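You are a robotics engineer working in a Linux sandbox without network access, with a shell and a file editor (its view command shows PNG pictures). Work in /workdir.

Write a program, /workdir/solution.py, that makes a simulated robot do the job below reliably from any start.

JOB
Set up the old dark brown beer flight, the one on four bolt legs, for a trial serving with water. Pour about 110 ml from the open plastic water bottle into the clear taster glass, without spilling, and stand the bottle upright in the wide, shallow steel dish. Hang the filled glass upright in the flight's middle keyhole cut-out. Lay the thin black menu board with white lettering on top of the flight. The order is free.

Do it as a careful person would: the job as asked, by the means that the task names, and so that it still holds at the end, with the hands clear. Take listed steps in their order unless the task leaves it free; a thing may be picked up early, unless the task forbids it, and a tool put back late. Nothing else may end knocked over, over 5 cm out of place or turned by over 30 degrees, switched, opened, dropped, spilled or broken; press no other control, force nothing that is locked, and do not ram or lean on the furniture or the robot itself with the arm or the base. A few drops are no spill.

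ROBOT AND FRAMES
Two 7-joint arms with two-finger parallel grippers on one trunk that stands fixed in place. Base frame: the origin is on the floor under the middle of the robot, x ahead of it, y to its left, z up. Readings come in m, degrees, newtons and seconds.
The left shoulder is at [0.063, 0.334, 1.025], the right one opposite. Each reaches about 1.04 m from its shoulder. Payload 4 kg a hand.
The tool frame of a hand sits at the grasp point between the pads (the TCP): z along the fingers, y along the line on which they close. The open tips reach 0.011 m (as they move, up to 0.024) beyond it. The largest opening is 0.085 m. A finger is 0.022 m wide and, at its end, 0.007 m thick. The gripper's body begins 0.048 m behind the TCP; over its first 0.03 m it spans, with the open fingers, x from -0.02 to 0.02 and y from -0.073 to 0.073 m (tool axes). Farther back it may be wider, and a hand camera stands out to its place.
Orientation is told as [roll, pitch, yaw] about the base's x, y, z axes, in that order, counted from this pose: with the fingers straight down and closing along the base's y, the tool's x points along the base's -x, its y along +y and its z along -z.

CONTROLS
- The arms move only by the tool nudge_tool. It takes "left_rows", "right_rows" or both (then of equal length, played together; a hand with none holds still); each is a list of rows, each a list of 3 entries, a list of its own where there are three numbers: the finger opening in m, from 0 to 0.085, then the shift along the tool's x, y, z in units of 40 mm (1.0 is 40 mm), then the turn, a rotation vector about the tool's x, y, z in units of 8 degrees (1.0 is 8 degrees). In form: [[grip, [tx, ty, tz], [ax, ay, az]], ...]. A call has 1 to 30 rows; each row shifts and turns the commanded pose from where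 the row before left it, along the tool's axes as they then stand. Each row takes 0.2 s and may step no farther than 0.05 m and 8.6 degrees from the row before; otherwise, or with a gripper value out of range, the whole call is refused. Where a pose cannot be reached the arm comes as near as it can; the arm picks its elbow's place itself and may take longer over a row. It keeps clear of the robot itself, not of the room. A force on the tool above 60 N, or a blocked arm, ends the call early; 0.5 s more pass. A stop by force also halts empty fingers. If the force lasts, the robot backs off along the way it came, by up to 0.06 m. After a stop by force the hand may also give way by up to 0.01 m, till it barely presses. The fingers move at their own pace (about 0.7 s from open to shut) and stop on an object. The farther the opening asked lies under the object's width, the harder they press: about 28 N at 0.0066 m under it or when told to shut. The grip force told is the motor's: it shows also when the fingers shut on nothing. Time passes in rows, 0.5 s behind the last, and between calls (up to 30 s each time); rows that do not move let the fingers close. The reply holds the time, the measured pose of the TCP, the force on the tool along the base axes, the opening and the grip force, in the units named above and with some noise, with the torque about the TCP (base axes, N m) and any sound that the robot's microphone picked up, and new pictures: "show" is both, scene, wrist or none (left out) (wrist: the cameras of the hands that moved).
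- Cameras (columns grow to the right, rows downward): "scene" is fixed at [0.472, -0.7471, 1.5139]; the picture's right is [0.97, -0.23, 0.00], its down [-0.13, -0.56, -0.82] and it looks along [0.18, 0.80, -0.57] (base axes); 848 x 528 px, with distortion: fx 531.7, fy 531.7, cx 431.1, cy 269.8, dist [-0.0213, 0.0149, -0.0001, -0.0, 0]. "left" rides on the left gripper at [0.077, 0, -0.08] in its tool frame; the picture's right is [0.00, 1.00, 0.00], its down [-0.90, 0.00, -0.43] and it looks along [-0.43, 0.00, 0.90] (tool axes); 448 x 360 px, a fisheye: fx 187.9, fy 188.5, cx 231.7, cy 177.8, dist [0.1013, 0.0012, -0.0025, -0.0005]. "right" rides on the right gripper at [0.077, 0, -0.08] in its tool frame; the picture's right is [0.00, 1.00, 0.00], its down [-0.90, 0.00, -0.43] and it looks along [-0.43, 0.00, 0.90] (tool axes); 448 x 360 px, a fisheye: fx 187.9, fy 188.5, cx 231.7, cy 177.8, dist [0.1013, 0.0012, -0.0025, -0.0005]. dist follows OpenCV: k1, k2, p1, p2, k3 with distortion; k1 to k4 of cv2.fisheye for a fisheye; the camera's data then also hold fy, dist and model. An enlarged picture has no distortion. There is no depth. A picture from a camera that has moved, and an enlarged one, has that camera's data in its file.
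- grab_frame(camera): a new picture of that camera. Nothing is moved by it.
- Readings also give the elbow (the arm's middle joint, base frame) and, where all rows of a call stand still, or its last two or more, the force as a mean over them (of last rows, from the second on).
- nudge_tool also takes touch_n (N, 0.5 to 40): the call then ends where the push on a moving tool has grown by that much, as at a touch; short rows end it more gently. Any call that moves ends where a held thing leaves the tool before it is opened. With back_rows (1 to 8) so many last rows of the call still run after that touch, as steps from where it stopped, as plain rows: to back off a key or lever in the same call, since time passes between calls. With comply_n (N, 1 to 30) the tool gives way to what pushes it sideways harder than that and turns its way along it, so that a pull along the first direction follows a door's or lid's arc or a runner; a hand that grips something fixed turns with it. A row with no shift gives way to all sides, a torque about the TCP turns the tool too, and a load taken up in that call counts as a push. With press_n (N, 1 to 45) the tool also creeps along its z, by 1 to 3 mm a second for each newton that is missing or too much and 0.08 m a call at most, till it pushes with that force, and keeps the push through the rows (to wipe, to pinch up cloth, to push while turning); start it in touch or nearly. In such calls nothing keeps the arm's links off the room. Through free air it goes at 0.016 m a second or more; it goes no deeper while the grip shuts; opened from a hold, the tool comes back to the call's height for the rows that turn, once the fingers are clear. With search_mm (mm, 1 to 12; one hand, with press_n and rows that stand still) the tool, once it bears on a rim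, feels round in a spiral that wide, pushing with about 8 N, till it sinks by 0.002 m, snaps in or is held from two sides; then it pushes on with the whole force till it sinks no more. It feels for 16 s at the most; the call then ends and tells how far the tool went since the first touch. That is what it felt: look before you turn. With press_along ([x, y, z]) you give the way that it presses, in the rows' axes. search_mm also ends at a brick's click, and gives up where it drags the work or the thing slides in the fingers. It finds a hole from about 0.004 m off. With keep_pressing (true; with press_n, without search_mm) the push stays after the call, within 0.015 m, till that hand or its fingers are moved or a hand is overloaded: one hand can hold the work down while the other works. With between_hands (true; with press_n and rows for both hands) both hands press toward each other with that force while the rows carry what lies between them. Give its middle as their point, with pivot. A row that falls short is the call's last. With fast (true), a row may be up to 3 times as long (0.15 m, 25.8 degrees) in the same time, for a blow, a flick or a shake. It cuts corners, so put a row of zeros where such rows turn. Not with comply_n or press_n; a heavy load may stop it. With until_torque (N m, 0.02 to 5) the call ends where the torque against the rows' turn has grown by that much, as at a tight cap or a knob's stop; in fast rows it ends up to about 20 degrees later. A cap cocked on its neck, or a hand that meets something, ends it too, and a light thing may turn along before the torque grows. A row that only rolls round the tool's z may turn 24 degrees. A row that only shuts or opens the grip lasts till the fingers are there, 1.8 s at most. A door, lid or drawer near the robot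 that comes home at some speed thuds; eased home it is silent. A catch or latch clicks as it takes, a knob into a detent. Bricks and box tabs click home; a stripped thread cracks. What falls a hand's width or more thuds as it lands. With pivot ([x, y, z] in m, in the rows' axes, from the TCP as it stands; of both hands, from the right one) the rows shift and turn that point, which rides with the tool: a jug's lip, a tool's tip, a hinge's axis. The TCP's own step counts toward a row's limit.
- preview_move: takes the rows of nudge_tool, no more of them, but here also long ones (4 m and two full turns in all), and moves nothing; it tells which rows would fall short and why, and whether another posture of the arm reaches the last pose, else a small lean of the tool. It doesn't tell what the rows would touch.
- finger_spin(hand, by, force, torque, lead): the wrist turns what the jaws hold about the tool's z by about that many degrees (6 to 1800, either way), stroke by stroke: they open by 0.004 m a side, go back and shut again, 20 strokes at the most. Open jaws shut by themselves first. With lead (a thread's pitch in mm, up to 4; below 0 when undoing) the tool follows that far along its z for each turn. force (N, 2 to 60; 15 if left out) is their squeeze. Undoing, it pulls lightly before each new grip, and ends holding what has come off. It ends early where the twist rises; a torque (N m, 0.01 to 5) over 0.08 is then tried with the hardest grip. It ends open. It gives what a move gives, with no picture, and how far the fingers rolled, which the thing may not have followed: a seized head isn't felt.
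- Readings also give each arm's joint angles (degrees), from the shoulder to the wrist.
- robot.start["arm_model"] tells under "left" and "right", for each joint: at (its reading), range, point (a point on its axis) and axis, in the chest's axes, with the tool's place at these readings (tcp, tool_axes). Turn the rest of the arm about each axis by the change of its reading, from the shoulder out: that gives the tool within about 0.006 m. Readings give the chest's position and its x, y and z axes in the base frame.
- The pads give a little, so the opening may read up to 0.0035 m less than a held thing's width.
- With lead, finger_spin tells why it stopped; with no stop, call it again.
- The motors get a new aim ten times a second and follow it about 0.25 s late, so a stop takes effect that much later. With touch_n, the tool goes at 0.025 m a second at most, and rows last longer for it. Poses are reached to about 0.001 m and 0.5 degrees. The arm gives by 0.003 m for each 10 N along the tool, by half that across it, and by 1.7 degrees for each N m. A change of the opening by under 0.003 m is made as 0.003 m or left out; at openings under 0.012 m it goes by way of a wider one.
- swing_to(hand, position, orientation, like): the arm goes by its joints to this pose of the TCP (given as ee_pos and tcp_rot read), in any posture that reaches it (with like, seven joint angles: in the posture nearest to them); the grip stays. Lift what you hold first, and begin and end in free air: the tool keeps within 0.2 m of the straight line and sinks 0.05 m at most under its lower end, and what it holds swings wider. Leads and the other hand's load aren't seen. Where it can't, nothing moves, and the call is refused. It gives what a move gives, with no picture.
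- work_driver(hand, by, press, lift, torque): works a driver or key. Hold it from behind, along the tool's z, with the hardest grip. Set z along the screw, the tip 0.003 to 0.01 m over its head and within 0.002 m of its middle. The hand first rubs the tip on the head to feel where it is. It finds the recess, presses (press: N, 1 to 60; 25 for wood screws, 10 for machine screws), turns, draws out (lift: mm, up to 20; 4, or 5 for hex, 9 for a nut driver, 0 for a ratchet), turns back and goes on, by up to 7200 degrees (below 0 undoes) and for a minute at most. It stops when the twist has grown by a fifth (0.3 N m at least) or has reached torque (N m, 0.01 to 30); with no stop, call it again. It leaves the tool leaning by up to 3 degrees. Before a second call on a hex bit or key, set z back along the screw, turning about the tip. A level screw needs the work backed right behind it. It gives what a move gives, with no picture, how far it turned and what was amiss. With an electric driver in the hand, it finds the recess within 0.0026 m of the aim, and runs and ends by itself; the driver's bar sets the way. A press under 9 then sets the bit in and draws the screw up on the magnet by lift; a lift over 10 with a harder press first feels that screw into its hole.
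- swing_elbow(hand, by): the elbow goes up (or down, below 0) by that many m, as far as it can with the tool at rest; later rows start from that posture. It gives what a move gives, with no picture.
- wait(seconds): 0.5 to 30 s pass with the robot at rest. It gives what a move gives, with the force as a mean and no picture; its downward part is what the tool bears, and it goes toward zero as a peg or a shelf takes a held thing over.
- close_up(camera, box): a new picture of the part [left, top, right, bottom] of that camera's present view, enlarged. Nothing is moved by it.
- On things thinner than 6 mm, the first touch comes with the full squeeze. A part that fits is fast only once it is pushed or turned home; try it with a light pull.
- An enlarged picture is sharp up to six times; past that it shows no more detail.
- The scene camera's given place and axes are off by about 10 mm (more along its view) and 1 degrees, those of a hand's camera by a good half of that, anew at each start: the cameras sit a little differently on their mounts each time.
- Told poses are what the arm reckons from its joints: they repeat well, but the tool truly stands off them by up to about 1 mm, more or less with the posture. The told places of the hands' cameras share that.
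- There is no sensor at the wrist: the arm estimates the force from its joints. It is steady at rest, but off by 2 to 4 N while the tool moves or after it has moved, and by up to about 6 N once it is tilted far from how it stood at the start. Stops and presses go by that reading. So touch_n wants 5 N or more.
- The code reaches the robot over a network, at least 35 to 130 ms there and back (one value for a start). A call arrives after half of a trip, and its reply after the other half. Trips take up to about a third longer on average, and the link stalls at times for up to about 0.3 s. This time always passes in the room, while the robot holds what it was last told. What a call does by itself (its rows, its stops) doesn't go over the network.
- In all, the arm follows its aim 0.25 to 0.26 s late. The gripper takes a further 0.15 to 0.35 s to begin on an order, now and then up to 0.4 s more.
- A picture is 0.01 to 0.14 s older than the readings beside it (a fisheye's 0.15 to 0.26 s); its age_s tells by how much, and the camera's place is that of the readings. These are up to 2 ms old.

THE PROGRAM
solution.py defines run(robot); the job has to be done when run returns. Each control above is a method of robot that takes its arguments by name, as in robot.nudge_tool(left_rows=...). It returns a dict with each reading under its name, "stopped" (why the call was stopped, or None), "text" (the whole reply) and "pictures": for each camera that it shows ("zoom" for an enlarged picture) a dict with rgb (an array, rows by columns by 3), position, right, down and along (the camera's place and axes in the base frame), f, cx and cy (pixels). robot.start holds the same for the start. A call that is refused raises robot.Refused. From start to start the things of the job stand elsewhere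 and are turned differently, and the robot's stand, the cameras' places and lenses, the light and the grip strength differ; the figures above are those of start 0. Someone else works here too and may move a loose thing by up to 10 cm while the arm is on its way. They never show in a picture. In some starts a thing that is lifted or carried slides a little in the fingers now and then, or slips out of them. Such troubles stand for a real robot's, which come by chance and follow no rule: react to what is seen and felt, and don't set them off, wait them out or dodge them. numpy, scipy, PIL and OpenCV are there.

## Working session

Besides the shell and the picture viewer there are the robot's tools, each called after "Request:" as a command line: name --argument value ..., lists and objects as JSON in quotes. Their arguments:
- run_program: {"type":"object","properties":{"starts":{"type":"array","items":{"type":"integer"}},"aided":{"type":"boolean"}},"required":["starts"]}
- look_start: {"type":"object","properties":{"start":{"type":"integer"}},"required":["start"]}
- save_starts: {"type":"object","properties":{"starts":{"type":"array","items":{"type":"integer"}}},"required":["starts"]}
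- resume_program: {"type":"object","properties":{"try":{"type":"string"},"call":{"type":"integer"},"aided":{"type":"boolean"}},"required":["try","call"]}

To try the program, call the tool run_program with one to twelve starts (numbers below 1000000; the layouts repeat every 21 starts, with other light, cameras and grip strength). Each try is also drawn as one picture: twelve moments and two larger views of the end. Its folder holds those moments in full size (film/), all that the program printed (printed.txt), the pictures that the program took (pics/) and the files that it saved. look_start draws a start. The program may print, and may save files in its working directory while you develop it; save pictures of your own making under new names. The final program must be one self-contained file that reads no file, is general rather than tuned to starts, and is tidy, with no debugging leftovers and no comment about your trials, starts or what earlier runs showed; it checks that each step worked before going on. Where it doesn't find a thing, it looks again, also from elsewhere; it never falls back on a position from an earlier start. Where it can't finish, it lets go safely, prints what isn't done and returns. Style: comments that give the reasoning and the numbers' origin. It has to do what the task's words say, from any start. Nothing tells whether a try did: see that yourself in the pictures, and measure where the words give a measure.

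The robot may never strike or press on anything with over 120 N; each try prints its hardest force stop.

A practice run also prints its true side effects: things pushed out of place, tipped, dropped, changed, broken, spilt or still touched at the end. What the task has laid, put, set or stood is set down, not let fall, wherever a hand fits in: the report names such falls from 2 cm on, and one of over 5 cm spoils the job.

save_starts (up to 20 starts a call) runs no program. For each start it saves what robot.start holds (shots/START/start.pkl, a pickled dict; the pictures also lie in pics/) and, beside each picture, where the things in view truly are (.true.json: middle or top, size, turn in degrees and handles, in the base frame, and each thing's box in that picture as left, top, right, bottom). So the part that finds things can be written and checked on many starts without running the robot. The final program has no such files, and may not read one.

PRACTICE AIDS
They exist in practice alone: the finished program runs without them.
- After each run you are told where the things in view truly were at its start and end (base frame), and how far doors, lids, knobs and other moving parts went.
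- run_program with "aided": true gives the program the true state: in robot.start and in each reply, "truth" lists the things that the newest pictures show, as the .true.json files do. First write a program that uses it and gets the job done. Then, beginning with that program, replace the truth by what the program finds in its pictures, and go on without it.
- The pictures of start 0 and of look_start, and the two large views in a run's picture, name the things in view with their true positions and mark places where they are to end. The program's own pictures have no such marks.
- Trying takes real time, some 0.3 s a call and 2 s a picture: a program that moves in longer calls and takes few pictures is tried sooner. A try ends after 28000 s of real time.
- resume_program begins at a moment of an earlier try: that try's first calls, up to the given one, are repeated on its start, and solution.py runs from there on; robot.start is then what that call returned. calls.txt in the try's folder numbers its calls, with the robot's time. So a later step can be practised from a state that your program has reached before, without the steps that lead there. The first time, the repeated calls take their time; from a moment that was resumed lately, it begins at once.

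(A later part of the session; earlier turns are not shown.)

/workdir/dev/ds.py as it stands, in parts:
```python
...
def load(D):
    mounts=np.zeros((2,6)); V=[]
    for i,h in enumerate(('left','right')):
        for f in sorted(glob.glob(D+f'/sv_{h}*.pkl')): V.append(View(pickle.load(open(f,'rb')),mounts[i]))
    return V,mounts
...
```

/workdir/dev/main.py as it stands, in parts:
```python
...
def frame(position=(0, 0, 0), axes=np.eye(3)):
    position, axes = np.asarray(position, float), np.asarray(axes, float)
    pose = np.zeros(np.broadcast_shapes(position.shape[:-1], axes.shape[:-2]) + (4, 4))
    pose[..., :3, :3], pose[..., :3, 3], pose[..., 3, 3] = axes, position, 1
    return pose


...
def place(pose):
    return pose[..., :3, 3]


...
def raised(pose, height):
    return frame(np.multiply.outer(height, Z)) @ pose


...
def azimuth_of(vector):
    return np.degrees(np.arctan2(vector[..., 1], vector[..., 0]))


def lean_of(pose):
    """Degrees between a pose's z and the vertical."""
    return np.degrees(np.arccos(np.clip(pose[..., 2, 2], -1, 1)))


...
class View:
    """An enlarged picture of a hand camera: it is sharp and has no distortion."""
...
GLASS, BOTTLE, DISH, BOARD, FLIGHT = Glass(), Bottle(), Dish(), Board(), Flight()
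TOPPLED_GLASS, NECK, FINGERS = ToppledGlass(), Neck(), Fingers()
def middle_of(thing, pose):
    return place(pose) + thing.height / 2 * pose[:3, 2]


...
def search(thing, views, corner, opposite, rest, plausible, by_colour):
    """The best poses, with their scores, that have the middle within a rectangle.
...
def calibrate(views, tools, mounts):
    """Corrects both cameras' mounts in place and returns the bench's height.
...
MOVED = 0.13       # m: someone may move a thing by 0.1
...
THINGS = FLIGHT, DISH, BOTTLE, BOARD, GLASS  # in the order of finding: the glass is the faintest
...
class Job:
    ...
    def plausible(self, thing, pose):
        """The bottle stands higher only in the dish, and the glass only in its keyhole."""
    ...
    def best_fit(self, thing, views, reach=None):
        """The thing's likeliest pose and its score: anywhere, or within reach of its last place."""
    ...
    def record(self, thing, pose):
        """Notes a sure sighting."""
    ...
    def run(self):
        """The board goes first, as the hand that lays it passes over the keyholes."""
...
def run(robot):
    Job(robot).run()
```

```bash
cd /workdir; ls runs/045_start146 runs/045_start146/pics | head -150 | tr '\n' ' '; echo; cat runs/045_start146/printed.txt | head -30; cat dev/ds.py; cat dev/stub.sh; cat dev/hooks.py; ls shots | tr '\n' ' '
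```

```text
runs/045_start146: calls.txt film film.png pics printed.txt solution.py  runs/045_start146/pics: 000_left.json 000_left.png 000_right.json 000_right.png 000_scene.json 000_scene.png 003_zoom.json 003_zoom.png 004_zoom.json 004_zoom.png 010_zoom.json 010_zoom.png 012_zoom.json 012_zoom.png 017_zoom.json 017_zoom.png 019_zoom.json 019_zoom.png 024_zoom.json 024_zoom.png 026_zoom.json 026_zoom.png 031_zoom.json 031_zoom.png 033_zoom.json 033_zoom.png 040_zoom.json 040_zoom.png 044_zoom.json 044_zoom.png 054_zoom.json 054_zoom.png 063_zoom.json 063_zoom.png 071_zoom.json 071_zoom.png 074_zoom.json 074_zoom.png 079_zoom.json 079_zoom.png 080_zoom.json 080_zoom.png 084_zoom.json 084_zoom.png 085_zoom.json 085_zoom.png 088_zoom.json 088_zoom.png 089_zoom.json 089_zoom.png 093_zoom.json 093_zoom.png 094_zoom.json 094_zoom.png 097_zoom.json 097_zoom.png 098_zoom.json 098_zoom.png 102_zoom.json 102_zoom.png 103_zoom.json 103_zoom.png 109_zoom.json 109_zoom.png 110_zoom.json 110_zoom.png 116_zoom.json 116_zoom.png 117_zoom.json 117_zoom.png 120_zoom.json 120_zoom.png 121_zoom.json 121_zoom.png 127_zoom.json 127_zoom.png 128_zoom.json 128_zoom.png 134_zoom.json 134_zoom.png 135_zoom.json 135_zoom.png 141_zoom.json 141_zoom.png 142_zoom.json 142_zoom.png 145_zoom.json 145_zoom.png 146_zoom.json 146_zoom.png 152_zoom.json 152_zoom.png 153_zoom.json 153_zoom.png 156_zoom.json 156_zoom.png 157_zoom.json 157_zoom.png 164_zoom.json 164_zoom.png 166_zoom.json 166_zoom.png 171_zoom.json 171_zoom.png 173_zoom.json 173_zoom.png 177_zoom.json 177_zoom.png 179_zoom.json 179_zoom.png 184_zoom.json 184_zoom.png 186_zoom.json 186_zoom.png 190_zoom.json 190_zoom.png 192_zoom.json 192_zoom.png 198_zoom.json 198_zoom.png 199_zoom.json 199_zoom.png 202_zoom.json 202_zoom.png 203_zoom.json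 203_zoom.png 206_zoom.json 206_zoom.png 207_zoom.json 207_zoom.png 212_zoom.json 212_zoom.png 216_zoom.json 216_zoom.png 217_zoom.json 217_zoom.png 223_zoom.json 223_zoom.png 224_zoom.json 224_zoom.png 229_zoom.json 
Trouble while trying to hang the glass: the glass is no longer where it was.
Trouble while trying to hang the glass: the glass does not show from any side.
Trouble while trying to hang the glass: the glass does not show from any side.
Trouble while trying to hang the glass: the glass does not show from any side.
Trouble while trying to hang the glass: the glass is no longer where it was.
Trouble while trying to hang the glass: the glass does not show from any side.
Trouble while trying to hang the glass: the glass does not show from any side.
Trouble while trying to hang the glass: the glass does not show from any side.
Trouble while trying to hang the glass: the glass does not show from any side.
Trouble while trying to hang the glass: there is no clear way to look for the glass.
Trouble while trying to hang the glass: there is no clear way to look for the glass.
Trouble while trying to hang the glass: there is no clear way to look for the glass.
Trouble while trying to hang the glass: there is no clear way to look for the glass.
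Trouble while trying to hang the glass: there is no clear way to look for the glass.
Trouble while trying to hang the glass: there is no clear way to look for the glass.
Trouble while trying to hang the glass: there is no clear way to look for the glass.
Trouble while trying to hang the glass: the glass is no longer where it was.
Trouble while trying to hang the glass: the glass does not show from any side.
Trouble while trying to hang the glass: the glass does not show from any side.
Trouble while trying to hang the glass: the glass does not show from any side.
Trouble while trying to hang the glass: the glass does not show from any side.
Trouble while trying to hang the glass: the glass does not show from any side.
Trouble while trying to hang the glass: the glass does not show from any side.
Trouble while trying to hang the glass: the glass is no longer where it was.
Not done: hang the glass; pour the water; stand the bottle in the dish.
import sys,glob,pickle,json,importlib.util,numpy as np,cv2,time
src=''.join(open(f).read() for f in sorted(glob.glob('/workdir/src/p*.py')))
open('/workdir/dev/main.py','w').write(src)
from main import *
np.set_printoptions(precision=4,suppress=True,linewidth=170)
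NAMES={'water bottle':'bottle','taster glass':'glass','steel parts dish':'dish','menu board':'menu board','old beer flight':'flight'}
def truth_of(n):
    T={}
    for f in glob.glob(f'/workdir/shots/{n}/pics/*.true.json'):
        for t in json.load(open(f))['things']:
            if t['name'] in NAMES: T[NAMES[t['name']]]=frame([*t['centre'][:2],0.88 if t['name']=='menu board' else 0.86])@turn(Z,t['yaw']+90 if t['name'] in('menu board','old beer flight') else 0)
    return T
def load(D):
    mounts=np.zeros((2,6)); V=[]
    for i,h in enumerate(('left','right')):
        for f in sorted(glob.glob(D+f'/sv_{h}*.pkl')): V.append(View(pickle.load(open(f,'rb')),mounts[i]))
    return V,mounts
def draw(view,items,s=2):
    im=cv2.resize(view.rgb[:,:,::-1],None,fx=s,fy=s,interpolation=cv2.INTER_CUBIC)
    for th,pose in items:
        o=th.outline(place(inverse(pose)@view.pose)[None])[0]
        for q in view.project(apply(pose,o.mean(1))):
            if abs(q).max()<3000: cv2.circle(im,tuple(int(x) for x in np.round((q+.5)*s*16-8)),16,(0,0,255),-1,cv2.LINE_AA,4)
    return im
DS=sorted(glob.glob('/workdir/runs/008_start*'))

#!/bin/bash
# stub.sh [hook]: development stub with logging
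cd /workdir/dev; python3 -c "import ds"
printf "import sys; sys.path.insert(0,'/workdir/dev')\nimport wrap, hooks\ndef run(robot): wrap.run(robot, ${1:-None})\n" > /workdir/solution.py; cat /workdir/solution.py
# development only: emulates disturbances by spoiling what the program believes
import numpy as np, main
from main import *
def moved(job):
    rng=np.random.default_rng(int(abs(job.readings['right_joint angles'][0]*1000)))
    def shift(th):
        for _ in range(300):
            p=frame(circle(rng.uniform(.05,.1),0,rng.uniform(0,360)))@job.at[th]
            if th in(BOARD,FLIGHT): p=p@turn(Z,rng.uniform(-15,15))
            if th is FLIGHT:
                if place(p)[0]<place(job.at[th])[0]+.005 and abs(place(p)[1]-place(job.at[th])[1])<.09: break
                continue
            bl=np.array(job.thing_blocks(without=(th,))+job.furniture)
            if clearance(carried(p,skin(th))[None],bl).min()>.02 and place(p)[0]-th.half[0]>.38: break
        main.note('HOOK believe %s at %s, really %s'%(th.name,place(p).round(3),place(job.at[th]).round(3))); job.at[th]=p
    done=set()
    def once(key,th):
        if key not in done: done.add(key); shift(th)
    ot,op,otb=job.take,job.put,job.take_bottle
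    def take(arm,th,*a,**k): once(('t',th),th); return ot(arm,th,*a,**k)
    def put(arm,sup,*a,**k):
        if arm.thing is not BOARD: once(('p',sup),sup)
        return op(arm,sup,*a,**k)
    def tb(): otb(); once('pour',GLASS)
    job.take,job.put,job.take_bottle=take,put,tb
    job.run()
def aside(job):
    done=set(); op=job.put
    mode=int(abs(job.readings['right_joint angles'][0]*1000))%2
    def put(arm,sup,*a,**k):
        th=arm.thing
        if th not in done and (th is BOARD or ALL):
            done.add(th); main.note('HOOK put aside '+th.name)
            if th is BOARD:
                job.at[BOARD]=frame((-.085,0,-OFFCUT))@job.at[BOARD]@turn(Z,TW)
            job.free_hands(); job.lost.add(th); raise Trouble('hook')
        return op(arm,sup,*a,**k)
    job.put=put
    job.run()
def board_only(tw):
    def hook(job):
        global ALL,TW
        ALL,TW=False,tw
        job.pour=job.stand_bottle=job.hang_glass=lambda:None
        aside(job)
    return hook
def drop_glass(job):
    """lets the empty glass go at growing heights while it is lifted, and logs how it lands"""
    heights=[.04,.06,.08,.11,.14]; of=Arm.follow
    def follow(self,poses,**o):
        if self.thing is GLASS and heights:
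            z=place(np.array(poses)@inverse(self.grip))[:,2]-job.bench
            if z.max()>heights[0]:
                h=heights.pop(0); k=int(np.argmax(z>h)); rows=self.rows(poses[:k+3][-30:])
                for r in rows[max(k-3,0):]: r[0]=.072
                self.call('nudge_tool',left_rows=rows); self.slipped=True
                self.call('wait',seconds=3); self.call('grab_frame',camera='scene')
                t=[t for t in job.readings.get('truth') or [] if t['name']=='taster glass']
                main.note('HOOK dropped from %.2f: %s'%(h,t and (t[0]['centre'],t[0]['tilt'])))
                if t and t[0]['tilt']>30 and not GO_ON: raise SystemExit
                return 'hook'
        return of(self,poses,**o)
    Arm.follow=follow
    job.lay_board=job.pour=job.stand_bottle=lambda:None
    try: job.run()
    except SystemExit:
        job.left.thing=None; job.at[GLASS]=frame((*place(job.at[GLASS])[:2],job.bench)); job.retries=0
        try: job.find(GLASS)
        except Trouble as e: main.note('HOOK %s'%e)
GO_ON=False
def pinch_trials(job):
    """how long does a tip pinch hold a board that lies flat on the bench?"""
    arm=job.left; w=.05
    job.survey()
    class Stop(Exception): pass
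    def put(*a,**k): raise Stop
    job.put=put
    try: job.lay_board()
    except Stop: pass
    job.at[BOARD]=frame((-.088,0,-OFFCUT))@job.at[BOARD]
    job.put_aside(arm)
    for lean,depth,squeeze in[(12,.007,.015),(12,.01,.015),(18,.007,.015),(18,.01,.015),(25,.009,.015),(25,.012,.015),(12,.008,.005),(18,.008,.005),(25,.009,.005),(35,.009,.015),(35,.009,.005)]:
        reach=fingertip(w)*np.cos(np.radians(lean))+.011*np.sin(np.radians(lean))
        side=1 if (job.at[BOARD][:3,0]@X)>0 else -1
        grip=aimed((0,0,reach-depth),-90*side,90-lean); arm.opening=w+.024
        try:
            arm.go(backed(job.at[BOARD]@grip,.07)); job.at[BOARD]=job.best_fit(BOARD,[arm.look(arm.box_around(BOARD,job.at[BOARD],.04))],.04)[0]
            arm.go(job.at[BOARD]@grip,pace=(.015,4)); arm.set_opening(w-squeeze); w1=arm.width; f=job.readings['left_contact_force']
            arm.slipped=False; base=arm.aim; t0=job.readings['t']; res='held'
            try:
                arm.go(raised(base,depth+.008),pace=(.008,4)); up=arm.aim
                for k in range(6):
                    if arm.width<w-.003 and squeeze>.01: res='gone at %d'%k; break
                    arm.go(raised(up,.02)@frame((.02,0,0))@turn(X,15),raised(up,.02)@frame((-.02,0,0))@turn(X,-15),up,pace=(.02,5))
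            except Trouble as e: res='dropped'
            main.note('HOOK lean %d depth %.3f squeeze %.3f: width %.4f force %s grip %.0f %s after %.1f width %.4f'%(lean,depth,squeeze,w1,f,job.readings['left_grasp_force'],res,job.readings['t']-t0,arm.width))
            arm.go(raised(base,depth),pace=(.008,4)); arm.set_opening(.07); arm.go(backed(arm.aim,.04))
        except Trouble as e: main.note('HOOK %s'%e)
def topple_glass(job):
    """lets the empty glass go, leaning, so that it topples; the program has to hang it all the same"""
    rng=np.random.default_rng(int(abs(job.readings['right_joint angles'][0]*1000)))
    left=[2]; op=job.put
    def put(arm,sup,*a,**k):
        if arm.thing is GLASS and left[0]==2:
            left[0]=0; g=arm.aim@inverse(arm.grip); az=azimuth_of(arm.aim[:3,2])+rng.uniform(-70,70)
            arm.go(raised(frame(place(g))@turn(circle(1,0,az+90),45)@frame(-place(g))@arm.aim,-.005),pace=(.01,3))
            arm.set_opening(OPEN); arm.slipped=True; arm.call('wait',seconds=2); main.note('HOOK toppled toward %.0f'%az)
            raise Trouble('hook')
        return op(arm,sup,*a,**k)
    job.put=put
    job.lay_board=job.pour=job.stand_bottle=lambda:None
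    job.run()
def mixed(job):
    k=round(job.readings['right_joint angles'][0],1)
    main.note('HOOK key %s'%k)
    (board_only(20 if k==PINCH[0] else -15) if k in PINCH else topple_glass)(job)
import pickle
PINCH=[round(pickle.load(open('/workdir/shots/%d/start.pkl'%n,'rb'))['right_joint angles'][0],1) for n in(15,15)]
def drop_board(job,count=3):
    """lets the board go beside its offcut, again and again; the program has to pick it up each time"""
    rng=np.random.default_rng(int(abs(job.readings['right_joint angles'][0]*1000))+SEED)
    job.attempt('look',job.survey); off=job.at[BOARD].copy(); op=job.put
    class Dropped(Exception): pass
    def put(arm,*a,**k):
        kind=rng.random()
        dx=rng.uniform(.022,.04) if kind<.5 else -rng.uniform(.022,.04) if kind<.75 else rng.uniform(.05,.125)
        h=rng.uniform(.02,.09) if abs(dx)<.05 else .125; tw=rng.normal(0,10); roll=rng.normal(0,10)
        now=arm.aim@inverse(arm.grip); base=off if now[:3,0]@off[:3,0]>0 else off@turn(Z,180)
        goal=frame(off[:3,0]*dx+h*Z)@base@turn(Z,tw)@turn(Y,roll)
        up=lambda p: raised(p,max(place(off)[2]+.125-place(p)[2],0))
        arm.go(up(now)@arm.grip,up(goal)@arm.grip,goal@arm.grip)
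        arm.set_opening(.066); arm.slipped=True; arm.call('wait',seconds=1); arm.call('grab_frame',camera='scene')
        t={t['name']:t for t in job.readings.get('truth') or []}
        main.note('HOOK dropped at dx %.3f h %.2f twist %.0f roll %.0f: %s'%(dx,h,tw,roll,[(t[n]['centre'],t[n]['yaw'],t[n]['tilt']) for n in('menu board','cherry offcut') if n in t]))
        job.offcut_shifts=0; raise Dropped
    job.put=put
    for _ in range(count):
        try: job.attempt('lay',job.recover,job.lay_board); main.note('HOOK ended without a pick'); break
        except Dropped: pass
    else:
        job.put=op; main.note('HOOK final %s'%job.attempt('lay',job.recover,job.lay_board))
    job.get_clear()
SEED=1
def weigh(job):
    """the left hand holds the glass still while the right one pours: the weight against the gauge"""
    L,R=job.left,job.right
    job.attempt('look',job.survey)
    class Stop(Exception): pass
    op,ol,opark=job.put,job.lower,job.park; keep={}
    def put(arm,sup,spots,cost,**k): return op(arm,sup,spots,abs(np.arange(-80,41,10)+AZ)/3,**k)
    def lower(arm,spot,sink,leave):
        keep['spot']=spot; arm.go(raised(spot@arm.grip,.035),pace=(.008,3)); raise Stop
    job.put,job.lower=put,lower
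    try: job.attempt('hang',job.recover,job.hang_glass)
    except Stop: pass
    job.put,job.lower=op,ol
    grip=L.grip; job.at[GLASS]=L.pose@inverse(grip); L.thing=None
    job.park=lambda a: None if a is L else opark(a)
    job.take_bottle()
    heading,hand=combinations(range(-180,180,15),(-85,-70,-55,55,70,85))
    route=[job.pouring(t,heading,hand) for t in POUR_PATH[:,0]]
    lifted=raised(R.aim,place(route[0][0])[2]-place(R.aim)[2])
    cost,tracks=R.rate_route([(w,R.body(),job.room()) for w in [lifted]+route],2.0*(abs(hand)<60))
    mine=np.r_[carried(L.pose,hand_spheres(L.width)),L.link_spheres(L.joints[None])[0]]
    for c in np.flatnonzero(np.isfinite(cost)):
        sw=np.concatenate([np.concatenate([carried(w[:,c],R.body()),R.link_spheres(p[:,c])],1).reshape(-1,4) for w,p in tracks])
        d=(np.linalg.norm(sw[:,None,:3]-mine[None,:,:3],axis=2)-sw[:,None,3]-mine[None,:,3])
        main.note('HOOK way %d %d cost %.1f room %.3f (%d)'%(heading[c],hand[c],cost[c],d.min(),d.min(0).argmin()))
        cost[c]+=crowding(np.array([d.min()]))
    b=job.choose(cost,'pour'); way=heading[b],hand[b]
    R.go(lifted,job.pouring(0,*way)); job.tip(way,0,45); job.tip(way,45,READY)
    def force(n,s=.5,show=False):
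        v=[]
        for _ in range(n):
            L.call('wait',seconds=s); v.append(list(job.readings['left_contact_force'])+list(job.readings['left_moment']))
        v=np.array(v)
        if show: main.note('HOOK fz %s mean %s sd %s'%(v[:,2].tolist(),v.mean(0).round(3),v.std(0).round(3)))
        return v[:,2].mean()
    force(20,show=True); f0=force(30,show=True); tilt=READY; last=0
    while tilt<93:
        d=abs(force(2)-f0); main.note('HOOK tilt %.1f d %.2f'%(tilt,d))
        if d>.95: break
        tilt+=1 if d<.15 else .35 if d-last<.1 else 0; last=d
        R.trace([job.pouring(tilt,*way)])
    R.trace([job.pouring(tilt-k,*way) for k in(4,7)]); force(4)
    f1=force(30,show=True); force(20,show=True)
    main.note('HOOK weight %.3f N = %.1f ml'%(abs(f1-f0),abs(f1-f0)/9.81e-3))
    job.tip(way,tilt-7,0); L.thing,L.grip=GLASS,grip
    job.put_aside(R); job.park(R); job.lower(L,keep['spot'],.002,.08); job.park=opark
    for az in(0,-25):
        spot=job.at[FLIGHT]@SEAT@aimed(circle(-.15,.1,az),az,20)
        L.opening=OPEN; L.go(backed(spot,.02),spot)
        g=job.look_again(GLASS,L); box=L.box_around(GLASS,g,.004); L.call('wait',seconds=3)
        gauge=Gauge(g,L.look(box)); gauge.before=0*gauge.before
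        main.note('HOOK gauge %s'%[gauge.read(L.look(box)) for _ in range(3)])
AZ=50
0 1 10 11 12 127 128 13 130 131 132 14 146 149 15 16 17 18 19 2 20 21 22 23 24 25 26 27 28 29 3 30 31 32 33 34 35 36 37 38 39 4 5 6 7 8 9 
```

```bash
cd /workdir; cat src/p2_vision.py
```

```text
# --------------------------------------------------------------------------
# Pictures
# --------------------------------------------------------------------------

class View:
    """An enlarged picture of a hand camera: it is sharp and has no distortion."""

    def __init__(self, picture, mount):
        self.rgb = np.asarray(picture["rgb"], np.uint8)
        self.f, self.centre = picture["f"], np.array([picture["cx"], picture["cy"]])
        u, _, v = np.linalg.svd(np.c_[picture["right"], picture["down"], picture["along"]])
        self.told = frame(picture["position"], u @ v)
        self.mount = mount  # shift and rotation vector; one array for all views of a camera
        # In the logarithm a contrast counts alike in light and shade; 12 keeps the grain of black out.
        self.log = np.log(self.rgb.astype(np.float32) + 12)
        self.fields = {}

    @property
    def pose(self):
        return self.told @ frame(self.mount[:3], Rotation.from_rotvec(self.mount[3:]).as_matrix())

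    def project(self, points):
        pose = self.pose.astype(np.float32)
        local = (points.astype(np.float32).reshape(-1, 3) - pose[:3, 3]) @ pose[:3, :3]
        pixels = local[:, :2] * (self.f / np.maximum(local[:, 2:], 1e-4)) + self.centre.astype(np.float32)
        return pixels.reshape(points.shape[:-1] + (2,))

    def inside(self, pixels):
        height, width = self.rgb.shape[:2]
        u, v = pixels[..., 0], pixels[..., 1]
        return (u > 1) & (u < width - 2) & (v > 1) & (v < height - 2)

    @staticmethod
    def sample(image, pixels):
        """The image's values at a (rows, columns, 2) array of pixels. OpenCV takes 32766 rows at a time."""
        parts = np.array_split(np.clip(pixels, -9, 9999), 1 + len(pixels) // 30000)
        return np.concatenate([cv2.remap(image, part, None, cv2.INTER_LINEAR) for part in parts])

    def edges(self, blur):
        """Edge strength against its surroundings, as a vector at twice the edge's angle.

        With the angle doubled, a dark-to-light and a light-to-dark edge agree, which
        glass and steel need, and clutter of all directions cancels.
        """
        if 0 not in self.fields:
            smooth = cv2.GaussianBlur(self.log, (0, 0), 0.8)
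            dx, dy = cv2.Scharr(smooth, -1, 1, 0), cv2.Scharr(smooth, -1, 0, 1)
            xx, yy, xy = (dx * dx).sum(2), (dy * dy).sum(2), (dx * dy).sum(2)
            size = np.sqrt(xx + yy) + 1e-6
            scale = size * (cv2.GaussianBlur(size, (0, 0), 3) + 1.5 * np.median(size))
            self.fields[0] = np.dstack([(yy - xx) / scale, -2 * xy / scale]).astype(np.float32)
        blur = int(min(round(blur), 8))
        if blur not in self.fields:
            self.fields[blur] = cv2.GaussianBlur(self.fields[0], (0, 0), blur)
        return self.fields[blur]

    def mask(self, tint):
        """1 where hue, saturation and brightness lie within the tint's bounds."""
        if tint not in self.fields:
            hsv = cv2.cvtColor(cv2.GaussianBlur(self.rgb.astype(np.float32) / 255, (0, 0), 0.6), cv2.COLOR_RGB2HSV)
            low, high = np.array(tint, float).T
            self.fields[tint] = ((hsv >= low) & (hsv <= high)).all(2).astype(np.float32)
        return self.fields[tint]


# --------------------------------------------------------------------------
# The things. Sizes are in m, as measured in enlarged pictures; a thing's own
# frame has its origin in the middle of its foot and z upward.
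# --------------------------------------------------------------------------

def circle(radius, height, degrees):
    radius, height, angle = np.broadcast_arrays(radius, height, np.radians(degrees))
    return np.stack([radius * np.cos(angle), radius * np.sin(angle), height], -1)


def strokes(points):
    """A line through the points as short strokes (..., n, 2, 3)."""
    return np.stack([points[..., :-1, :], points[..., 1:, :]], -2)


def polygon(corners, spacing):
    corners = np.array(corners, float)
    sides = [np.linspace(a, b, 1 + int(np.ceil(np.linalg.norm(b - a) / spacing)))
             for a, b in zip(corners, np.roll(corners, -1, 0))]
    return np.concatenate([strokes(side) for side in sides])


def hoop(radius, height, count=24):
    """A level circle. Its strokes are kept short so that their middles lie on it."""
    return circle(radius, height, np.linspace(0, 360, count, endpoint=False)[:, None] + [-1, 1])


class Round:
    """A thing of revolution. profile: (height, outer radius) from the foot up."""

    turns = (0,)
    hoops = ()  # (radius, height) of circles that show all round
    bands = ()  # the same, of circles that show on the near side only
    sides = 6   # strokes for each side of the silhouette

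    def radius(self, height):
        return np.interp(height, *np.transpose(self.profile))

    @property
    def height(self):
        return self.profile[-1][0]

    @property
    def half(self):
        return np.full(2, max(radius for _, radius in self.profile))

    def outline(self, eyes):
        """Strokes (len(eyes), n, 2, 3) along the edges seen from each eye."""
        facing = azimuth_of(eyes)[:, None, None]
        parts = [np.broadcast_to(hoop(r, z, 20), (len(eyes), 20, 2, 3)) for r, z in self.hoops]
        near = np.linspace(-65, 65, 7)[:, None] + [-1, 1]
        parts += [circle(r, z, facing + near) for r, z in self.bands]
        # The silhouette runs where the wall's normal is square to the line of sight.
        z = self.height * np.linspace(0.1, 0.85, self.sides)[:, None] + [-0.002, 0.002]
        r = self.radius(z)
        slope = np.diff(r) / np.diff(z)
        cosine = (r + slope * (eyes[:, 2, None, None] - z)) / np.hypot(*eyes[:, :2].T)[:, None, None]
        angle = np.degrees(np.arccos(np.clip(cosine, -0.9, 0.9)))
        parts += [circle(r, z, facing + angle), circle(r, z, facing - angle)]
        return np.concatenate(parts, 1)


class Glass(Round):
    name = "glass"
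    profile = [(0, 0.021), (0.105, 0.0333)]
    bore = [(0.0095, 0.0196), (0.105, 0.0307)]  # (height, inner radius)
    hoops = [(0.0333, 0.104), (0.0305, 0.104)]
    bands = [(0.021, 0.001), (0.0195, 0.0095)]
    sides = 10
    size = 0.06

    def outline(self, eyes):
        """From right above, as the holding hand sees it, the floor shows in place of the silhouette."""
        outline = super().outline(eyes)
        above = np.hypot(*eyes[:, :2].T) < 0.3 * eyes[:, 2]
        rim = 20 * len(self.hoops)
        outline[above, rim:] = hoop(*self.bands[1], outline.shape[1] - rim)
        return outline


class ToppledGlass(Round):
    """The glass on its side. Seen so, its edges are as straight as many others, so each part has to show."""

    rest = frame(0.0209 * Z) @ turn(Y, 83.3)  # its axis climbs by the wall's slope
    turns = range(0, 360, 8)
    profile, hoops, bands, sides, size = Glass.profile, Glass.hoops[:1], Glass.bands[:1], 10, 0.06
    parts = 20, 27, 37  # the strokes with which the foot and the two sides begin


class Bottle(Round):
    name = "bottle"
    profile = [(0, 0.028), (0.012, 0.0315), (0.07, 0.0323), (0.134, 0.032), (0.15, 0.027), (0.17, 0.0193),
               (0.187, 0.013), (0.196, 0.016), (0.202, 0.016), (0.213, 0.0125)]
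    hoops = [(0.012, 0.2125)]
    bands = [(0.0157, 0.2015), (0.0157, 0.197), (0.032, 0.1095), (0.032, 0.064)]  # neck ring, label
    sides = 12
    size = 0.1
    patch = circle(0.015, 0.199, np.arange(0, 360, 45))  # the yellow ring on its neck
    tint, tinted_share = ((34, 65), (0.35, 1), (0.25, 1)), 0.1


class Neck(Round):
    """The bottle's top, from the yellow ring up."""

    on_bottle = frame(0.197 * Z)
    profile = [(0, 0.0157), (0.0047, 0.0157), (0.0055, 0.0135), (0.016, 0.0128)]
    hoops = [(0.0123, 0.0155)]
    bands = [(0.0155, 0), (0.0155, 0.0045)]
    size = 0.03


class Dish(Round):
    name = "dish"
    profile = [(0, 0.066), (0.042, 0.075)]
    hoops = [(0.0745, 0.042), (0.0735, 0.042)]
    bands = []
    sides = 0
    size = 0.08


class Board:
    name = "menu board"
    turns = range(-90, 90, 5)
    half = np.array([0.025, 0.1])  # its length lies along its y
    height = 0.002
    size = 0.1
    rim = polygon([(-0.025, -0.1, 0), (0.025, -0.1, 0), (0.025, 0.1, 0), (-0.025, 0.1, 0)], 0.0125) + 0.001 * Z
    patch = combinations((-0.016, 0.016), np.linspace(-0.08, 0.08, 4), (0.002,)).T  # beside its lettering
    tint, tinted_share = ((0, 360), (0, 0.3), (0, 0.5)), 0.3

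    def outline(self, eyes):
        return np.broadcast_to(self.rim, (len(eyes),) + self.rim.shape)


class Flight:
    name = "flight"
    turns = range(-45, 46, 3)
    half = np.array([0.08, 0.15])  # its length lies along its y, the keyholes open toward -x
    under, height = 0.089, 0.109   # the plank's faces over the bench
    size = 0.15
    keyhole_x, keyhole_pitch, keyhole_radius, neck = -0.031, 0.087, 0.027, 0.0225
    bolts = [(-0.056, 0.135), (-0.058, -0.133), (0.060, 0.133), (0.058, -0.125)]
    patch = combinations((-0.035, 0.005, 0.04), (-0.13, -0.0435, 0.0435, 0.13), (0.109,)).T  # between the keyholes
    # Its reddish brown has a hue of 20 degrees; the oak flight and the bench have 30 and are lighter.
    tint, tinted_share = ((5, 26), (0.2, 0.7), (0.15, 0.7)), 0.4

    def __init__(self):
        (x, y), corners = self.half, []
        mouth = 180 - np.degrees(np.arcsin(self.neck / self.keyhole_radius))
        for middle in self.keyhole_pitch * np.array([1, 0, -1]):
            arc = circle(self.keyhole_radius, 0, np.linspace(mouth, -mouth, 11)) + [self.keyhole_x, middle, 0]
            corners += [(-x, middle + self.neck, 0), *arc, (-x, middle - self.neck, 0)]
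        self.rim = polygon(corners + [(-x, -y, 0), (x, -y, 0), (x, y, 0), (-x, y, 0)], 0.02)
        self.heads = np.concatenate([hoop(0.011, self.height + 0.001, 6) + [*bolt, 0] for bolt in self.bolts])

    def outline(self, eyes):
        # Of a side that faces the eye the lower edge stands out against the bench, else the upper.
        outward = np.cross(self.rim[:, 1] - self.rim[:, 0], Z)
        faces = ((eyes[:, None] - self.rim[:, 0]) * outward).sum(2) > 0
        rim = self.rim + np.where(faces, self.under + 0.002, self.height - 0.002)[..., None, None] * Z
        return np.concatenate([rim, np.broadcast_to(self.heads, (len(eyes),) + self.heads.shape)], 1)


class Fingers:
    """The open fingers' pads, in the tool's frame: the edges that their own camera sees."""

    height, size = 0.011, 0.05
    pad = np.concatenate([strokes(np.linspace(start, end, 7)) for start, end in (
        ((-0.0105, 0.0427, -0.022), (-0.0105, 0.0427, 0.008)),  # the inner face's far edge
        ((-0.007, 0.0427, 0.0113), (0.007, 0.0427, 0.0113)),    # its end
        ((0.011, 0.0435, 0.009), (0.011, 0.049, 0.009)),        # the near side's rounded end
        ((0.011, 0.0496, -0.022), (0.011, 0.0496, 0.008)))])    # and its outer edge
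    rim = np.r_[pad, pad * [1, -1, 1]]
    outline = Board.outline


GLASS, BOTTLE, DISH, BOARD, FLIGHT = Glass(), Bottle(), Dish(), Board(), Flight()
TOPPLED_GLASS, NECK, FINGERS = ToppledGlass(), Neck(), Fingers()


def middle_of(thing, pose):
    return place(pose) + thing.height / 2 * pose[:3, 2]


def is_toppled(pose):
    return lean_of(pose) > 60


def match(thing, poses, views, slack=0.0):
    """How well the thing's outline lies on edges, for each pose; slack (m) forgives an offset."""
    total, weight = 0, 0
    for view in views:
        eye = place(view.pose)
        eyes = np.einsum("nji,nj->ni", poses[:, :3, :3], eye - place(poses))
        outline = thing.outline(eyes)
        ends = view.project(apply(poses, outline.reshape(len(poses), -1, 3))).reshape(outline.shape[:-1] + (2,))
        middle, way = (ends[:, :, 0] + ends[:, :, 1]) / 2, ends[:, :, 1] - ends[:, :, 0]
        distance = np.median(np.linalg.norm(eyes - [0, 0, thing.height], axis=1))
        field = view.sample(view.edges(slack * view.f / distance), middle)
        du, dv = way[..., 0], way[..., 1]
        along = (field[..., 0] * (du * du - dv * dv) + field[..., 1] * 2 * du * dv) / (du * du + dv * dv + 1e-9)
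        seen = view.inside(middle)
        total, weight = total + along * seen, weight + seen.mean(1)
    parts = [np.maximum(part.mean(1), 0) for part in np.split(total, getattr(thing, "parts", ()), 1)]
    # A place that hardly shows must not win by a few chance edges.
    return np.prod(parts, 0) ** (1 / len(parts)) / np.maximum(weight, max(0.7, 0.35 * len(views)))


def refine(thing, pose, views, freedom, steps=(0.004, 0.002, 0.001, 0.0004), pivot=None):
    """Climbs to the best match. freedom lists shifts (0-2) and turns (3-5) in the pivot's axes."""
    pivot = pose if pivot is None else pivot
    own = inverse(pivot) @ pose
    moves = np.zeros((3 ** len(freedom), 6))
    moves[:, freedom] = combinations(*[(0, -1, 1)] * len(freedom)).T
    for step in steps:
        trials = frame(moves[:, :3] * step, Rotation.from_rotvec(moves[:, 3:] * step / thing.size).as_matrix())
        for _ in range(8):
            scores = match(thing, pivot @ trials @ own, views, slack=0.6 * step)
            pivot = pivot @ trials[scores.argmax()]
            if scores.argmax() == 0:
                break
    pose = pivot @ own
    return pose, match(thing, pose[None], views)[0]


def settle(thing, pose, view):
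    """Lets the fit of a round thing in one view slide along the line of sight.

    Seen from the side, each mm by which its foot's height is off would else shift it by up to 5 mm.
    """
    sight, lifts = middle_of(thing, pose) - place(view.pose), np.arange(-0.005, 0.0051, 0.001)
    fits = [refine(thing, start, [view], [0, 1], steps=(0.002, 0.001, 0.0004))
            for start in frame(np.outer(lifts / sight[2], sight)) @ pose]
    return fits[np.argmax([score for _, score in fits] - (lifts / 0.018) ** 2)]


def tinted(thing, poses, views, points=None):
    """The share of the thing's patch, or of other points, that has its colour, for each pose."""
    total, weight = np.zeros(len(poses)), np.zeros(len(poses))
    for view in views:
        pixels = view.project(apply(poses, thing.patch if points is None else points))
        seen = view.inside(pixels)
        total += (view.sample(view.mask(thing.tint), pixels) * seen).mean(1)
        weight += seen.mean(1)
    return total / np.maximum(weight, 1)


def search(thing, views, corner, opposite, rest, plausible, by_colour):
    """The best poses, with their scores, that have the middle within a rectangle.

    rest is a pose that gives the height and the lean.
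    """
    step, freedom = (0.005, [0, 1]) if len(thing.turns) == 1 else (0.007, [0, 1, 5])
    x, y = np.meshgrid(*[np.arange(a, b, step) for a, b in zip(corner, opposite)])
    places, poses = frame(np.c_[x.ravel(), y.ravel(), np.zeros(x.size)]), []
    for angle in thing.turns:
        turned = places @ (turn(Z, angle) @ frame(middle_of(thing, rest) * [-1, -1, 0]) @ rest)
        poses.append(turned[tinted(thing, turned, views) > thing.tinted_share] if by_colour else turned)
    poses = np.concatenate(poses)
    if len(poses) == 0:
        return []
    batches = np.array_split(poses, 1 + len(poses) // 1000)
    scores = np.concatenate([match(thing, batch, views, slack=0.6 * step) for batch in batches])
    found = []
    while len(found) < 6 and scores.max() > 0:
        pose = poses[scores.argmax()]
        scores[np.linalg.norm(place(poses) - place(pose), axis=1) < 0.015] = 0
        if plausible(pose):
            found.append(refine(thing, pose, views, freedom, pivot=frame(middle_of(thing, pose))))
    return found


def best_of(fits):
    return max(fits, key=lambda fit: fit[1])


def grasp_point(view, tool):
    """Where the open fingers show the TCP to be, in the camera's own frame."""
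    steps = np.arange(-0.03, 0.0301, 0.002)
    poses = tool @ frame(combinations(steps, steps[5:-5], steps).T)
    pose = poses[match(FINGERS, poses, [view], slack=0.001).argmax()]
    pose = refine(FINGERS, pose, [view], [0, 1, 2], steps=(0.001, 0.0004, 0.0002))[0]
    return place(inverse(view.pose) @ pose)


def calibrate(views, tools, mounts):
    """Corrects both cameras' mounts in place and returns the bench's height.

    The cameras sit about 5 mm and 0.5 degrees off their told places. The first two views,
    taken at the given tool poses, show the open fingers, and that fixes the cameras' places.
    Their turns follow from the spots that two views share, as the rays to those have to meet.
    """
    sift = cv2.SIFT_create(contrastThreshold=0.015, enable_precise_upscale=True)
    rays, marks = [], []
    for view in views:
        grey = cv2.createCLAHE(2.0, (4, 4)).apply(cv2.cvtColor(view.rgb, cv2.COLOR_RGB2GRAY))
        spots, described = sift.detectAndCompute(grey, None)
        ray = np.c_[(np.array([s.pt for s in spots]) - view.centre) / view.f, np.ones(len(spots))]
        rays.append(ray / np.linalg.norm(ray, axis=1, keepdims=True))
        marks.append(np.sqrt(described / described.sum(1, keepdims=True)))
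    pairs = [(i, j, rays[i][best.queryIdx], rays[j][best.trainIdx])
             for i, j in itertools.combinations(range(len(views)), 2)
             for best, second in cv2.BFMatcher().knnMatch(marks[i], marks[j], 2)
             if best.distance < 0.8 * second.distance]
    first, second, ray_a, ray_b = map(np.array, zip(*pairs))
    told = np.array([place(inverse(view.told) @ tool) for view, tool in zip(views, tools)])

    def meet(turns, seen):
        """For each pair: the angle by which the rays miss, their meeting point, range and parallax."""
        mounts[:, 3:] = turns.reshape(-1, 3)
        mounts[:, :3] = told - Rotation.from_rotvec(mounts[:, 3:]).apply(seen)
        poses = np.array([view.pose for view in views])
        a = np.einsum("nij,nj->ni", poses[first, :3, :3], ray_a)
        b = np.einsum("nij,nj->ni", poses[second, :3, :3], ray_b)
        base = place(poses[second]) - place(poses[first])
        normal, side_a, side_b = np.cross(a, b), np.cross(base, a), np.cross(base, b)
        miss = (normal * base).sum(1) / np.sqrt((side_a ** 2 + side_b ** 2).sum(1) + 1e-12)
        sine = np.linalg.norm(normal, axis=1) + 1e-9
        range_a, range_b = (side_b * normal).sum(1) / sine ** 2, (side_a * normal).sum(1) / sine ** 2
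        return miss, place(poses[first]) + a * range_a[:, None], np.minimum(range_a, range_b), sine

    turns = mounts[:, 3:].ravel()
    for limit in (0.04, 0.01, 0.004):  # radians: from the mounts' error down to one pixel
        seen = np.array([grasp_point(view, tool) for view, tool in zip(views, tools)])
        miss, points, distance, sine = meet(turns, seen)
        good = (abs(miss) < limit) & (distance > 0.15) & (distance < 1.5) & (sine > 0.1)
        good &= points[:, 2] > 0.7
        turns = least_squares(lambda turns: meet(turns, seen)[0][good] * 4 / limit, turns, loss="cauchy").x
    miss, points, _, sine = meet(turns, seen)
    note('calibrated %d pairs %.3f' % (good.sum(), np.median(abs(miss[good])) * 1e3))
    # The bench is the lowest level on which many of the spots lie.
    heights = np.sort(points[good & (sine > 0.25), 2])
    crowded = heights[:-20][heights[20:] - heights[:-20] < 0.004]
    if len(crowded) == 0:
        raise Trouble("the pictures share too few spots to show the bench")
    return np.median(heights[abs(heights - crowded[0] - 0.003) < 0.008])


def held_bottle(tool, pose, views):
    """Where the held bottle is, or None. The holding hand's view comes first.

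    That camera is 5 cm from the neck. The yellow ring shows the neck's direction and its
    edges the range, to about 2 mm, which is what a pour needs. The bottle's outline then
    only has to tell how it has swivelled.
    """
    facing = azimuth_of(place(inverse(pose) @ views[0].pose))
    near, sides = facing + np.linspace(-70, 70, 9), facing + np.repeat([-75, 75], 5)
    on_ring = np.r_[circle(0.0153, 0.198, near), circle(0.0153, 0.2005, near)]
    off_ring = np.r_[circle(0.0157, 0.195, near), circle(0.0172, 0.199, sides)]
    along, across = np.arange(-0.036, 0.0361, 0.001), np.arange(-0.004, 0.0041, 0.001)
    poses = frame(combinations(along, across, along).T @ tool[:3, :3].T) @ pose
    yellow = tinted(BOTTLE, poses, views[:1], on_ring) - tinted(BOTTLE, poses, views[:1], off_ring)
    if yellow.max() < 0.5:
        return None
    likely = yellow > 0.6 * yellow.max()
    necks = poses[likely] @ NECK.on_bottle
    neck = necks[(match(NECK, necks, views, slack=0.0005) + 0.5 * yellow[likely]).argmax()]
    neck = refine(NECK, neck, views, [0, 1, 2], steps=(0.0004,))[0]
    note('ring %.2f neck %.2f' % (yellow.max(), match(NECK, neck[None], views)[0]))
    swivel = np.arange(-30, 30.1, 0.5)
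    poses = frame(place(neck)) @ turn(tool[:3, 1], swivel) @ frame(axes=neck[:3, :3]) @ inverse(NECK.on_bottle)
    return poses[(match(BOTTLE, poses, views, slack=0.001) - abs(swivel) / 300).argmax()]


def held_glass(tool, pose, views):
    """Where the held glass is, or None. It can slide any way along the pads and swivel between them."""
    steps = np.arange(-0.018, 0.0181, 0.0015)
    x, z, swivel = combinations(steps, steps, np.arange(-12, 12.1, 2))
    poses = tool @ frame(np.c_[x, 0 * x, z]) @ turn(Y, swivel) @ inverse(tool) @ pose
    best = (match(GLASS, poses, views, slack=0.001) - abs(swivel) / 200).argmax()
    pose, score = refine(GLASS, poses[best], views, [0, 1, 2, 4], steps=(0.001, 0.0004), pivot=tool)
    note('glass score %.2f' % score)
    return pose if score > 0.25 else None
```

```bash
cd /workdir; sed -n 1,140p src/p3_motion.py | grep -n "def look" -A22; grep -n "class Arm" -A50 src/p3_motion.py | head -90; head -c 600 runs/045_start146/pics/003_zoom.json; echo; head -20 runs/045_start146/calls.txt; for r in 045_start149 042_start132 035_start128 035_start130 035_start131; do echo $r; cat runs/$r/printed.txt; ls runs/$r/pics/*zoom.png | wc -l; done
```

```text
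72:class Arm:
73-    WIDE = (90, 10, 374, 250)  # the part of the fisheye picture above the fingers, about 100 degrees
74-
75-    def __init__(self, robot, side, readings, mount):
76-        self.robot, self.side, self.readings, self.mount = robot, side, readings, mount
77-        self.sign = 1 if side == "left" else -1
78-        model = readings["arm_model"][side]
79-        chest = frame(readings["chest position"], np.transpose(readings["chest axes"]))
80-        self.zero = np.array(model["at"], float)
81-        self.limits = np.array(model["range"], float).T
82-        self.limits[0, 3] = 12  # an elbow straighter than this gains under 4 mm, less than the model's error
83-        self.points = apply(chest, np.array(model["point"], float))
84-        self.axes = np.array(model["axis"], float) @ chest[:3, :3].T
85-        self.axes /= np.linalg.norm(self.axes, axis=1, keepdims=True)
86-        self.tool = chest @ frame(model["tcp"], np.transpose(model["tool_axes"]))
87-        self.aim = self.pose  # rows count from the commanded pose, not the measured one
88-        self.lens = readings["pictures"][side]
89-        self.camera = inverse(self.pose) @ View(self.lens, mount).told
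90-        self.opening = OPEN
91-        self.thing = self.grip = None  # what it holds, and the tool's pose in that thing's frame
92-        self.slipped = False
93-        self.settled = True
94-        self.failed_swings = []
95-
96-    # ---- readings
97-
98-    @property
99-    def pose(self):
100-        axes = Rotation.from_euler("xyz", self.readings[self.side + "_tcp_rot"], degrees=True).as_matrix()
101-        return frame(self.readings[self.side + "_ee_pos"], axes @ FINGERS_DOWN)
102-
103-    @property
104-    def joints(self):
105-        return np.array(self.readings[self.side + "_joint angles"], float)
106-
107-    @property
108-    def width(self):
109-        return self.readings[self.side + "_grip_width"]
110-
111-    @property
112-    def holding(self):
113-        """The fingers are told to shut well under the thing's width, so they tell when it is gone."""
114-        return self.thing is not None and not self.slipped and self.width > self.opening + 0.004
115-
116-    def call(self, control, **arguments):
117-        try:
118-            reply = getattr(self.robot, control)(**arguments)
119-        except self.robot.Refused as refusal:
120-            raise Trouble(f"{control} was refused: {refusal}")
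121-        self.readings.update(reply)
122-        self.slipped |= "left the tool" in str(reply.get("stopped"))
{"position": [0.2567, 0.1741, 1.2554], "right": [0.0002, 1.0, -0.0003], "down": [0.9023, 0.0, 0.431], "along": [0.431, -0.0004, -0.9023], "f": 248.9, "cx": 223.1, "cy": 199.4, "age_s": 0.16}
1 1.2 s nudge_tool
2 2.4 s nudge_tool
3 2.5 s close_up
4 2.6 s close_up
5 13.1 s swing_to
6 23.5 s swing_to
7 24.6 s wait
8 24.6 s close_up
9 25.8 s wait
10 25.8 s close_up
11 28.4 s nudge_tool
12 30.8 s nudge_tool
13 31.9 s wait
14 32.0 s close_up
15 33.1 s wait
16 33.2 s close_up
17 35.6 s nudge_tool
18 38.0 s nudge_tool
19 39.1 s wait
20 39.2 s close_up
045_start149
Trouble while trying to hang the glass: the glass is no longer where it was.
Done, with 109 ml in the glass.
90
042_start132
Trouble while trying to hang the glass: the glass is no longer where it was.
Trouble while trying to stand the bottle in the dish: the bottle has slid by 0.011 m in the fingers.
Done, with 110 ml in the glass.
96
035_start128
Trouble while trying to hang the glass: the glass is no longer where it was.
Done, with 109 ml in the glass.
91
035_start130
Trouble while trying to hang the glass: the glass is no longer where it was.
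Done, with 110 ml in the glass.
92
035_start131
Trouble while trying to hang the glass: the glass is no longer where it was.
Trouble while trying to pour the water: the bottle has slid by 0.010 m in the fingers.
Done, with 112 ml in the glass.
95
```

```bash
cd /workdir/dev; cat > u1.py <<'EOF'
from ds import *
import main, os
main.note=lambda *a,**k: None
class R:
    Refused=Exception
def loadpic(f):
    d=json.load(open(f)); d['rgb']=cv2.imread(f[:-5]+'.png')[:,:,::-1].copy(); return d
def go(run):
    n=int(run.split('start')[1])
    r=R(); r.start=pickle.load(open(f'/workdir/shots/{n}/start.pkl','rb'))
    job=Job(r)
    fs=sorted(glob.glob(f'/workdir/runs/{run}/pics/*_zoom.json'))
    num=[int(os.path.basename(f)[:3]) for f in fs]
    views=[View(loadpic(f),job.mounts[i%2]) for i,f in enumerate(fs[:10])]
    job.bench=calibrate(views,[job.left.pose,job.right.pose],job.mounts)
    for thing in THINGS:
        job.at[thing],s=job.best_fit(thing,views); job.record(thing,job.at[thing])
    job.at[BOARD]=job.at[FLIGHT]@frame((0.034,0,0.11))
    k=[i for i in range(10,len(fs)-1) if num[i+1]==num[i]+1][:5]
    k=[i for j,i in enumerate(k) if i==k[0]+2*j]
    near=[View(loadpic(fs[i]),job.mounts[0]) for i in k]
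    out=[f'{run} glass was {place(job.at[GLASS]).round(3)} near {[num[i] for i in k]}']
    for m in range(3,len(near)+1):
        for up in (set(),{GLASS}):
            job.upset=up; t=time.time(); p,s=job.best_fit(GLASS,near[:m],MOVED)
            out.append(f'  {m} upset {bool(up)} middle {middle_of(GLASS,p).round(3)} lean {lean_of(p):.0f} az {azimuth_of(p[:3,2]):.0f} score {s:.2f} {time.time()-t:.1f}s')
        rest=raised(TOPPLED_GLASS.rest,job.bench); area=middle_of(GLASS,job.at[GLASS])[:2]+[[-MOVED],[MOVED]]
        fits=search(TOPPLED_GLASS,near[:m],*area,rest,lambda p:job.plausible(GLASS,p),False)
        out.append('     toppled only: '+str([round(float(s),2) for _,s in fits]))
    return '\n'.join(out)
if __name__=='__main__':
    from multiprocessing import Pool
    with Pool(3) as p:
        for o in p.imap(go,sys.argv[1:]): print(o,flush=True)
EOF
nproc; time python3 u1.py 045_start146 045_start149 042_start132 035_start128 035_start130 035_start131
```

```text
2
045_start146 glass was [ 0.633 -0.044  0.86 ] near [79, 84, 88, 93, 97]
  3 upset False middle [0.552 0.087 0.912] lean 0 az 0 score 0.25 1.3s
  3 upset True middle [ 0.614 -0.023  0.887] lean 83 az -67 score 0.68 5.9s
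     toppled only: [0.68, 0.68, 0.25, 0.29, 0.29, 0.68]
  4 upset False middle [ 0.764 -0.079  0.912] lean 0 az 0 score 0.16 1.7s
  4 upset True middle [ 0.613 -0.022  0.887] lean 83 az -69 score 0.60 8.7s
     toppled only: [0.6, 0.6, 0.24, 0.24, 0.23, 0.26]
  5 upset False middle [0.554 0.099 0.912] lean 0 az 0 score 0.19 2.9s
  5 upset True middle [ 0.614 -0.023  0.887] lean 83 az -68 score 0.63 13.0s
     toppled only: [0.63, 0.63, 0.24, 0.31, 0.31, 0.23]
045_start149 glass was [0.487 0.067 0.86 ] near [79, 83, 91]
  3 upset False middle [ 0.527 -0.017  0.912] lean 0 az 0 score 0.75 1.5s
  3 upset True middle [ 0.527 -0.017  0.912] lean 0 az 0 score 0.75 4.6s
     toppled only: [0.24, 0.28, 0.27, 0.27, 0.18, 0.19]
042_start132 glass was [0.65  0.039 0.862] near [82, 89, 93]
  3 upset False middle [0.647 0.102 0.914] lean 0 az 0 score 0.61 1.9s
  3 upset True middle [0.647 0.102 0.914] lean 0 az 0 score 0.61 5.2s
     toppled only: [0.25, 0.24, 0.26, 0.22, 0.22, 0.19]
035_start128 glass was [0.487 0.069 0.861] near [79, 83, 91]
  3 upset False middle [0.531 0.084 0.913] lean 0 az 0 score 0.66 1.4s
  3 upset True middle [0.531 0.084 0.913] lean 0 az 0 score 0.66 3.9s
     toppled only: [0.25, 0.22, 0.18, 0.26, 0.2, 0.19]
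035_start130 glass was [ 0.419 -0.111  0.86 ] near [79, 83, 88]
  3 upset False middle [ 0.492 -0.056  0.913] lean 0 az 0 score 0.66 1.6s
  3 upset True middle [ 0.492 -0.056  0.913] lean 0 az 0 score 0.66 5.4s
     toppled only: [0.31, 0.39, 0.27, 0.27, 0.29, 0.25]
035_start131 glass was [ 0.507 -0.05   0.86 ] near [79, 84, 91]
  3 upset False middle [ 0.563 -0.006  0.912] lean 0 az 0 score 0.56 0.5s
  3 upset True middle [ 0.563 -0.006  0.912] lean 0 az 0 score 0.56 2.5s
     toppled only: [0.24, 0.19, 0.17, 0.15, 0.16, 0.12]
real	6m2.943s
user	11m36.975s
sys	0m2.268s
```

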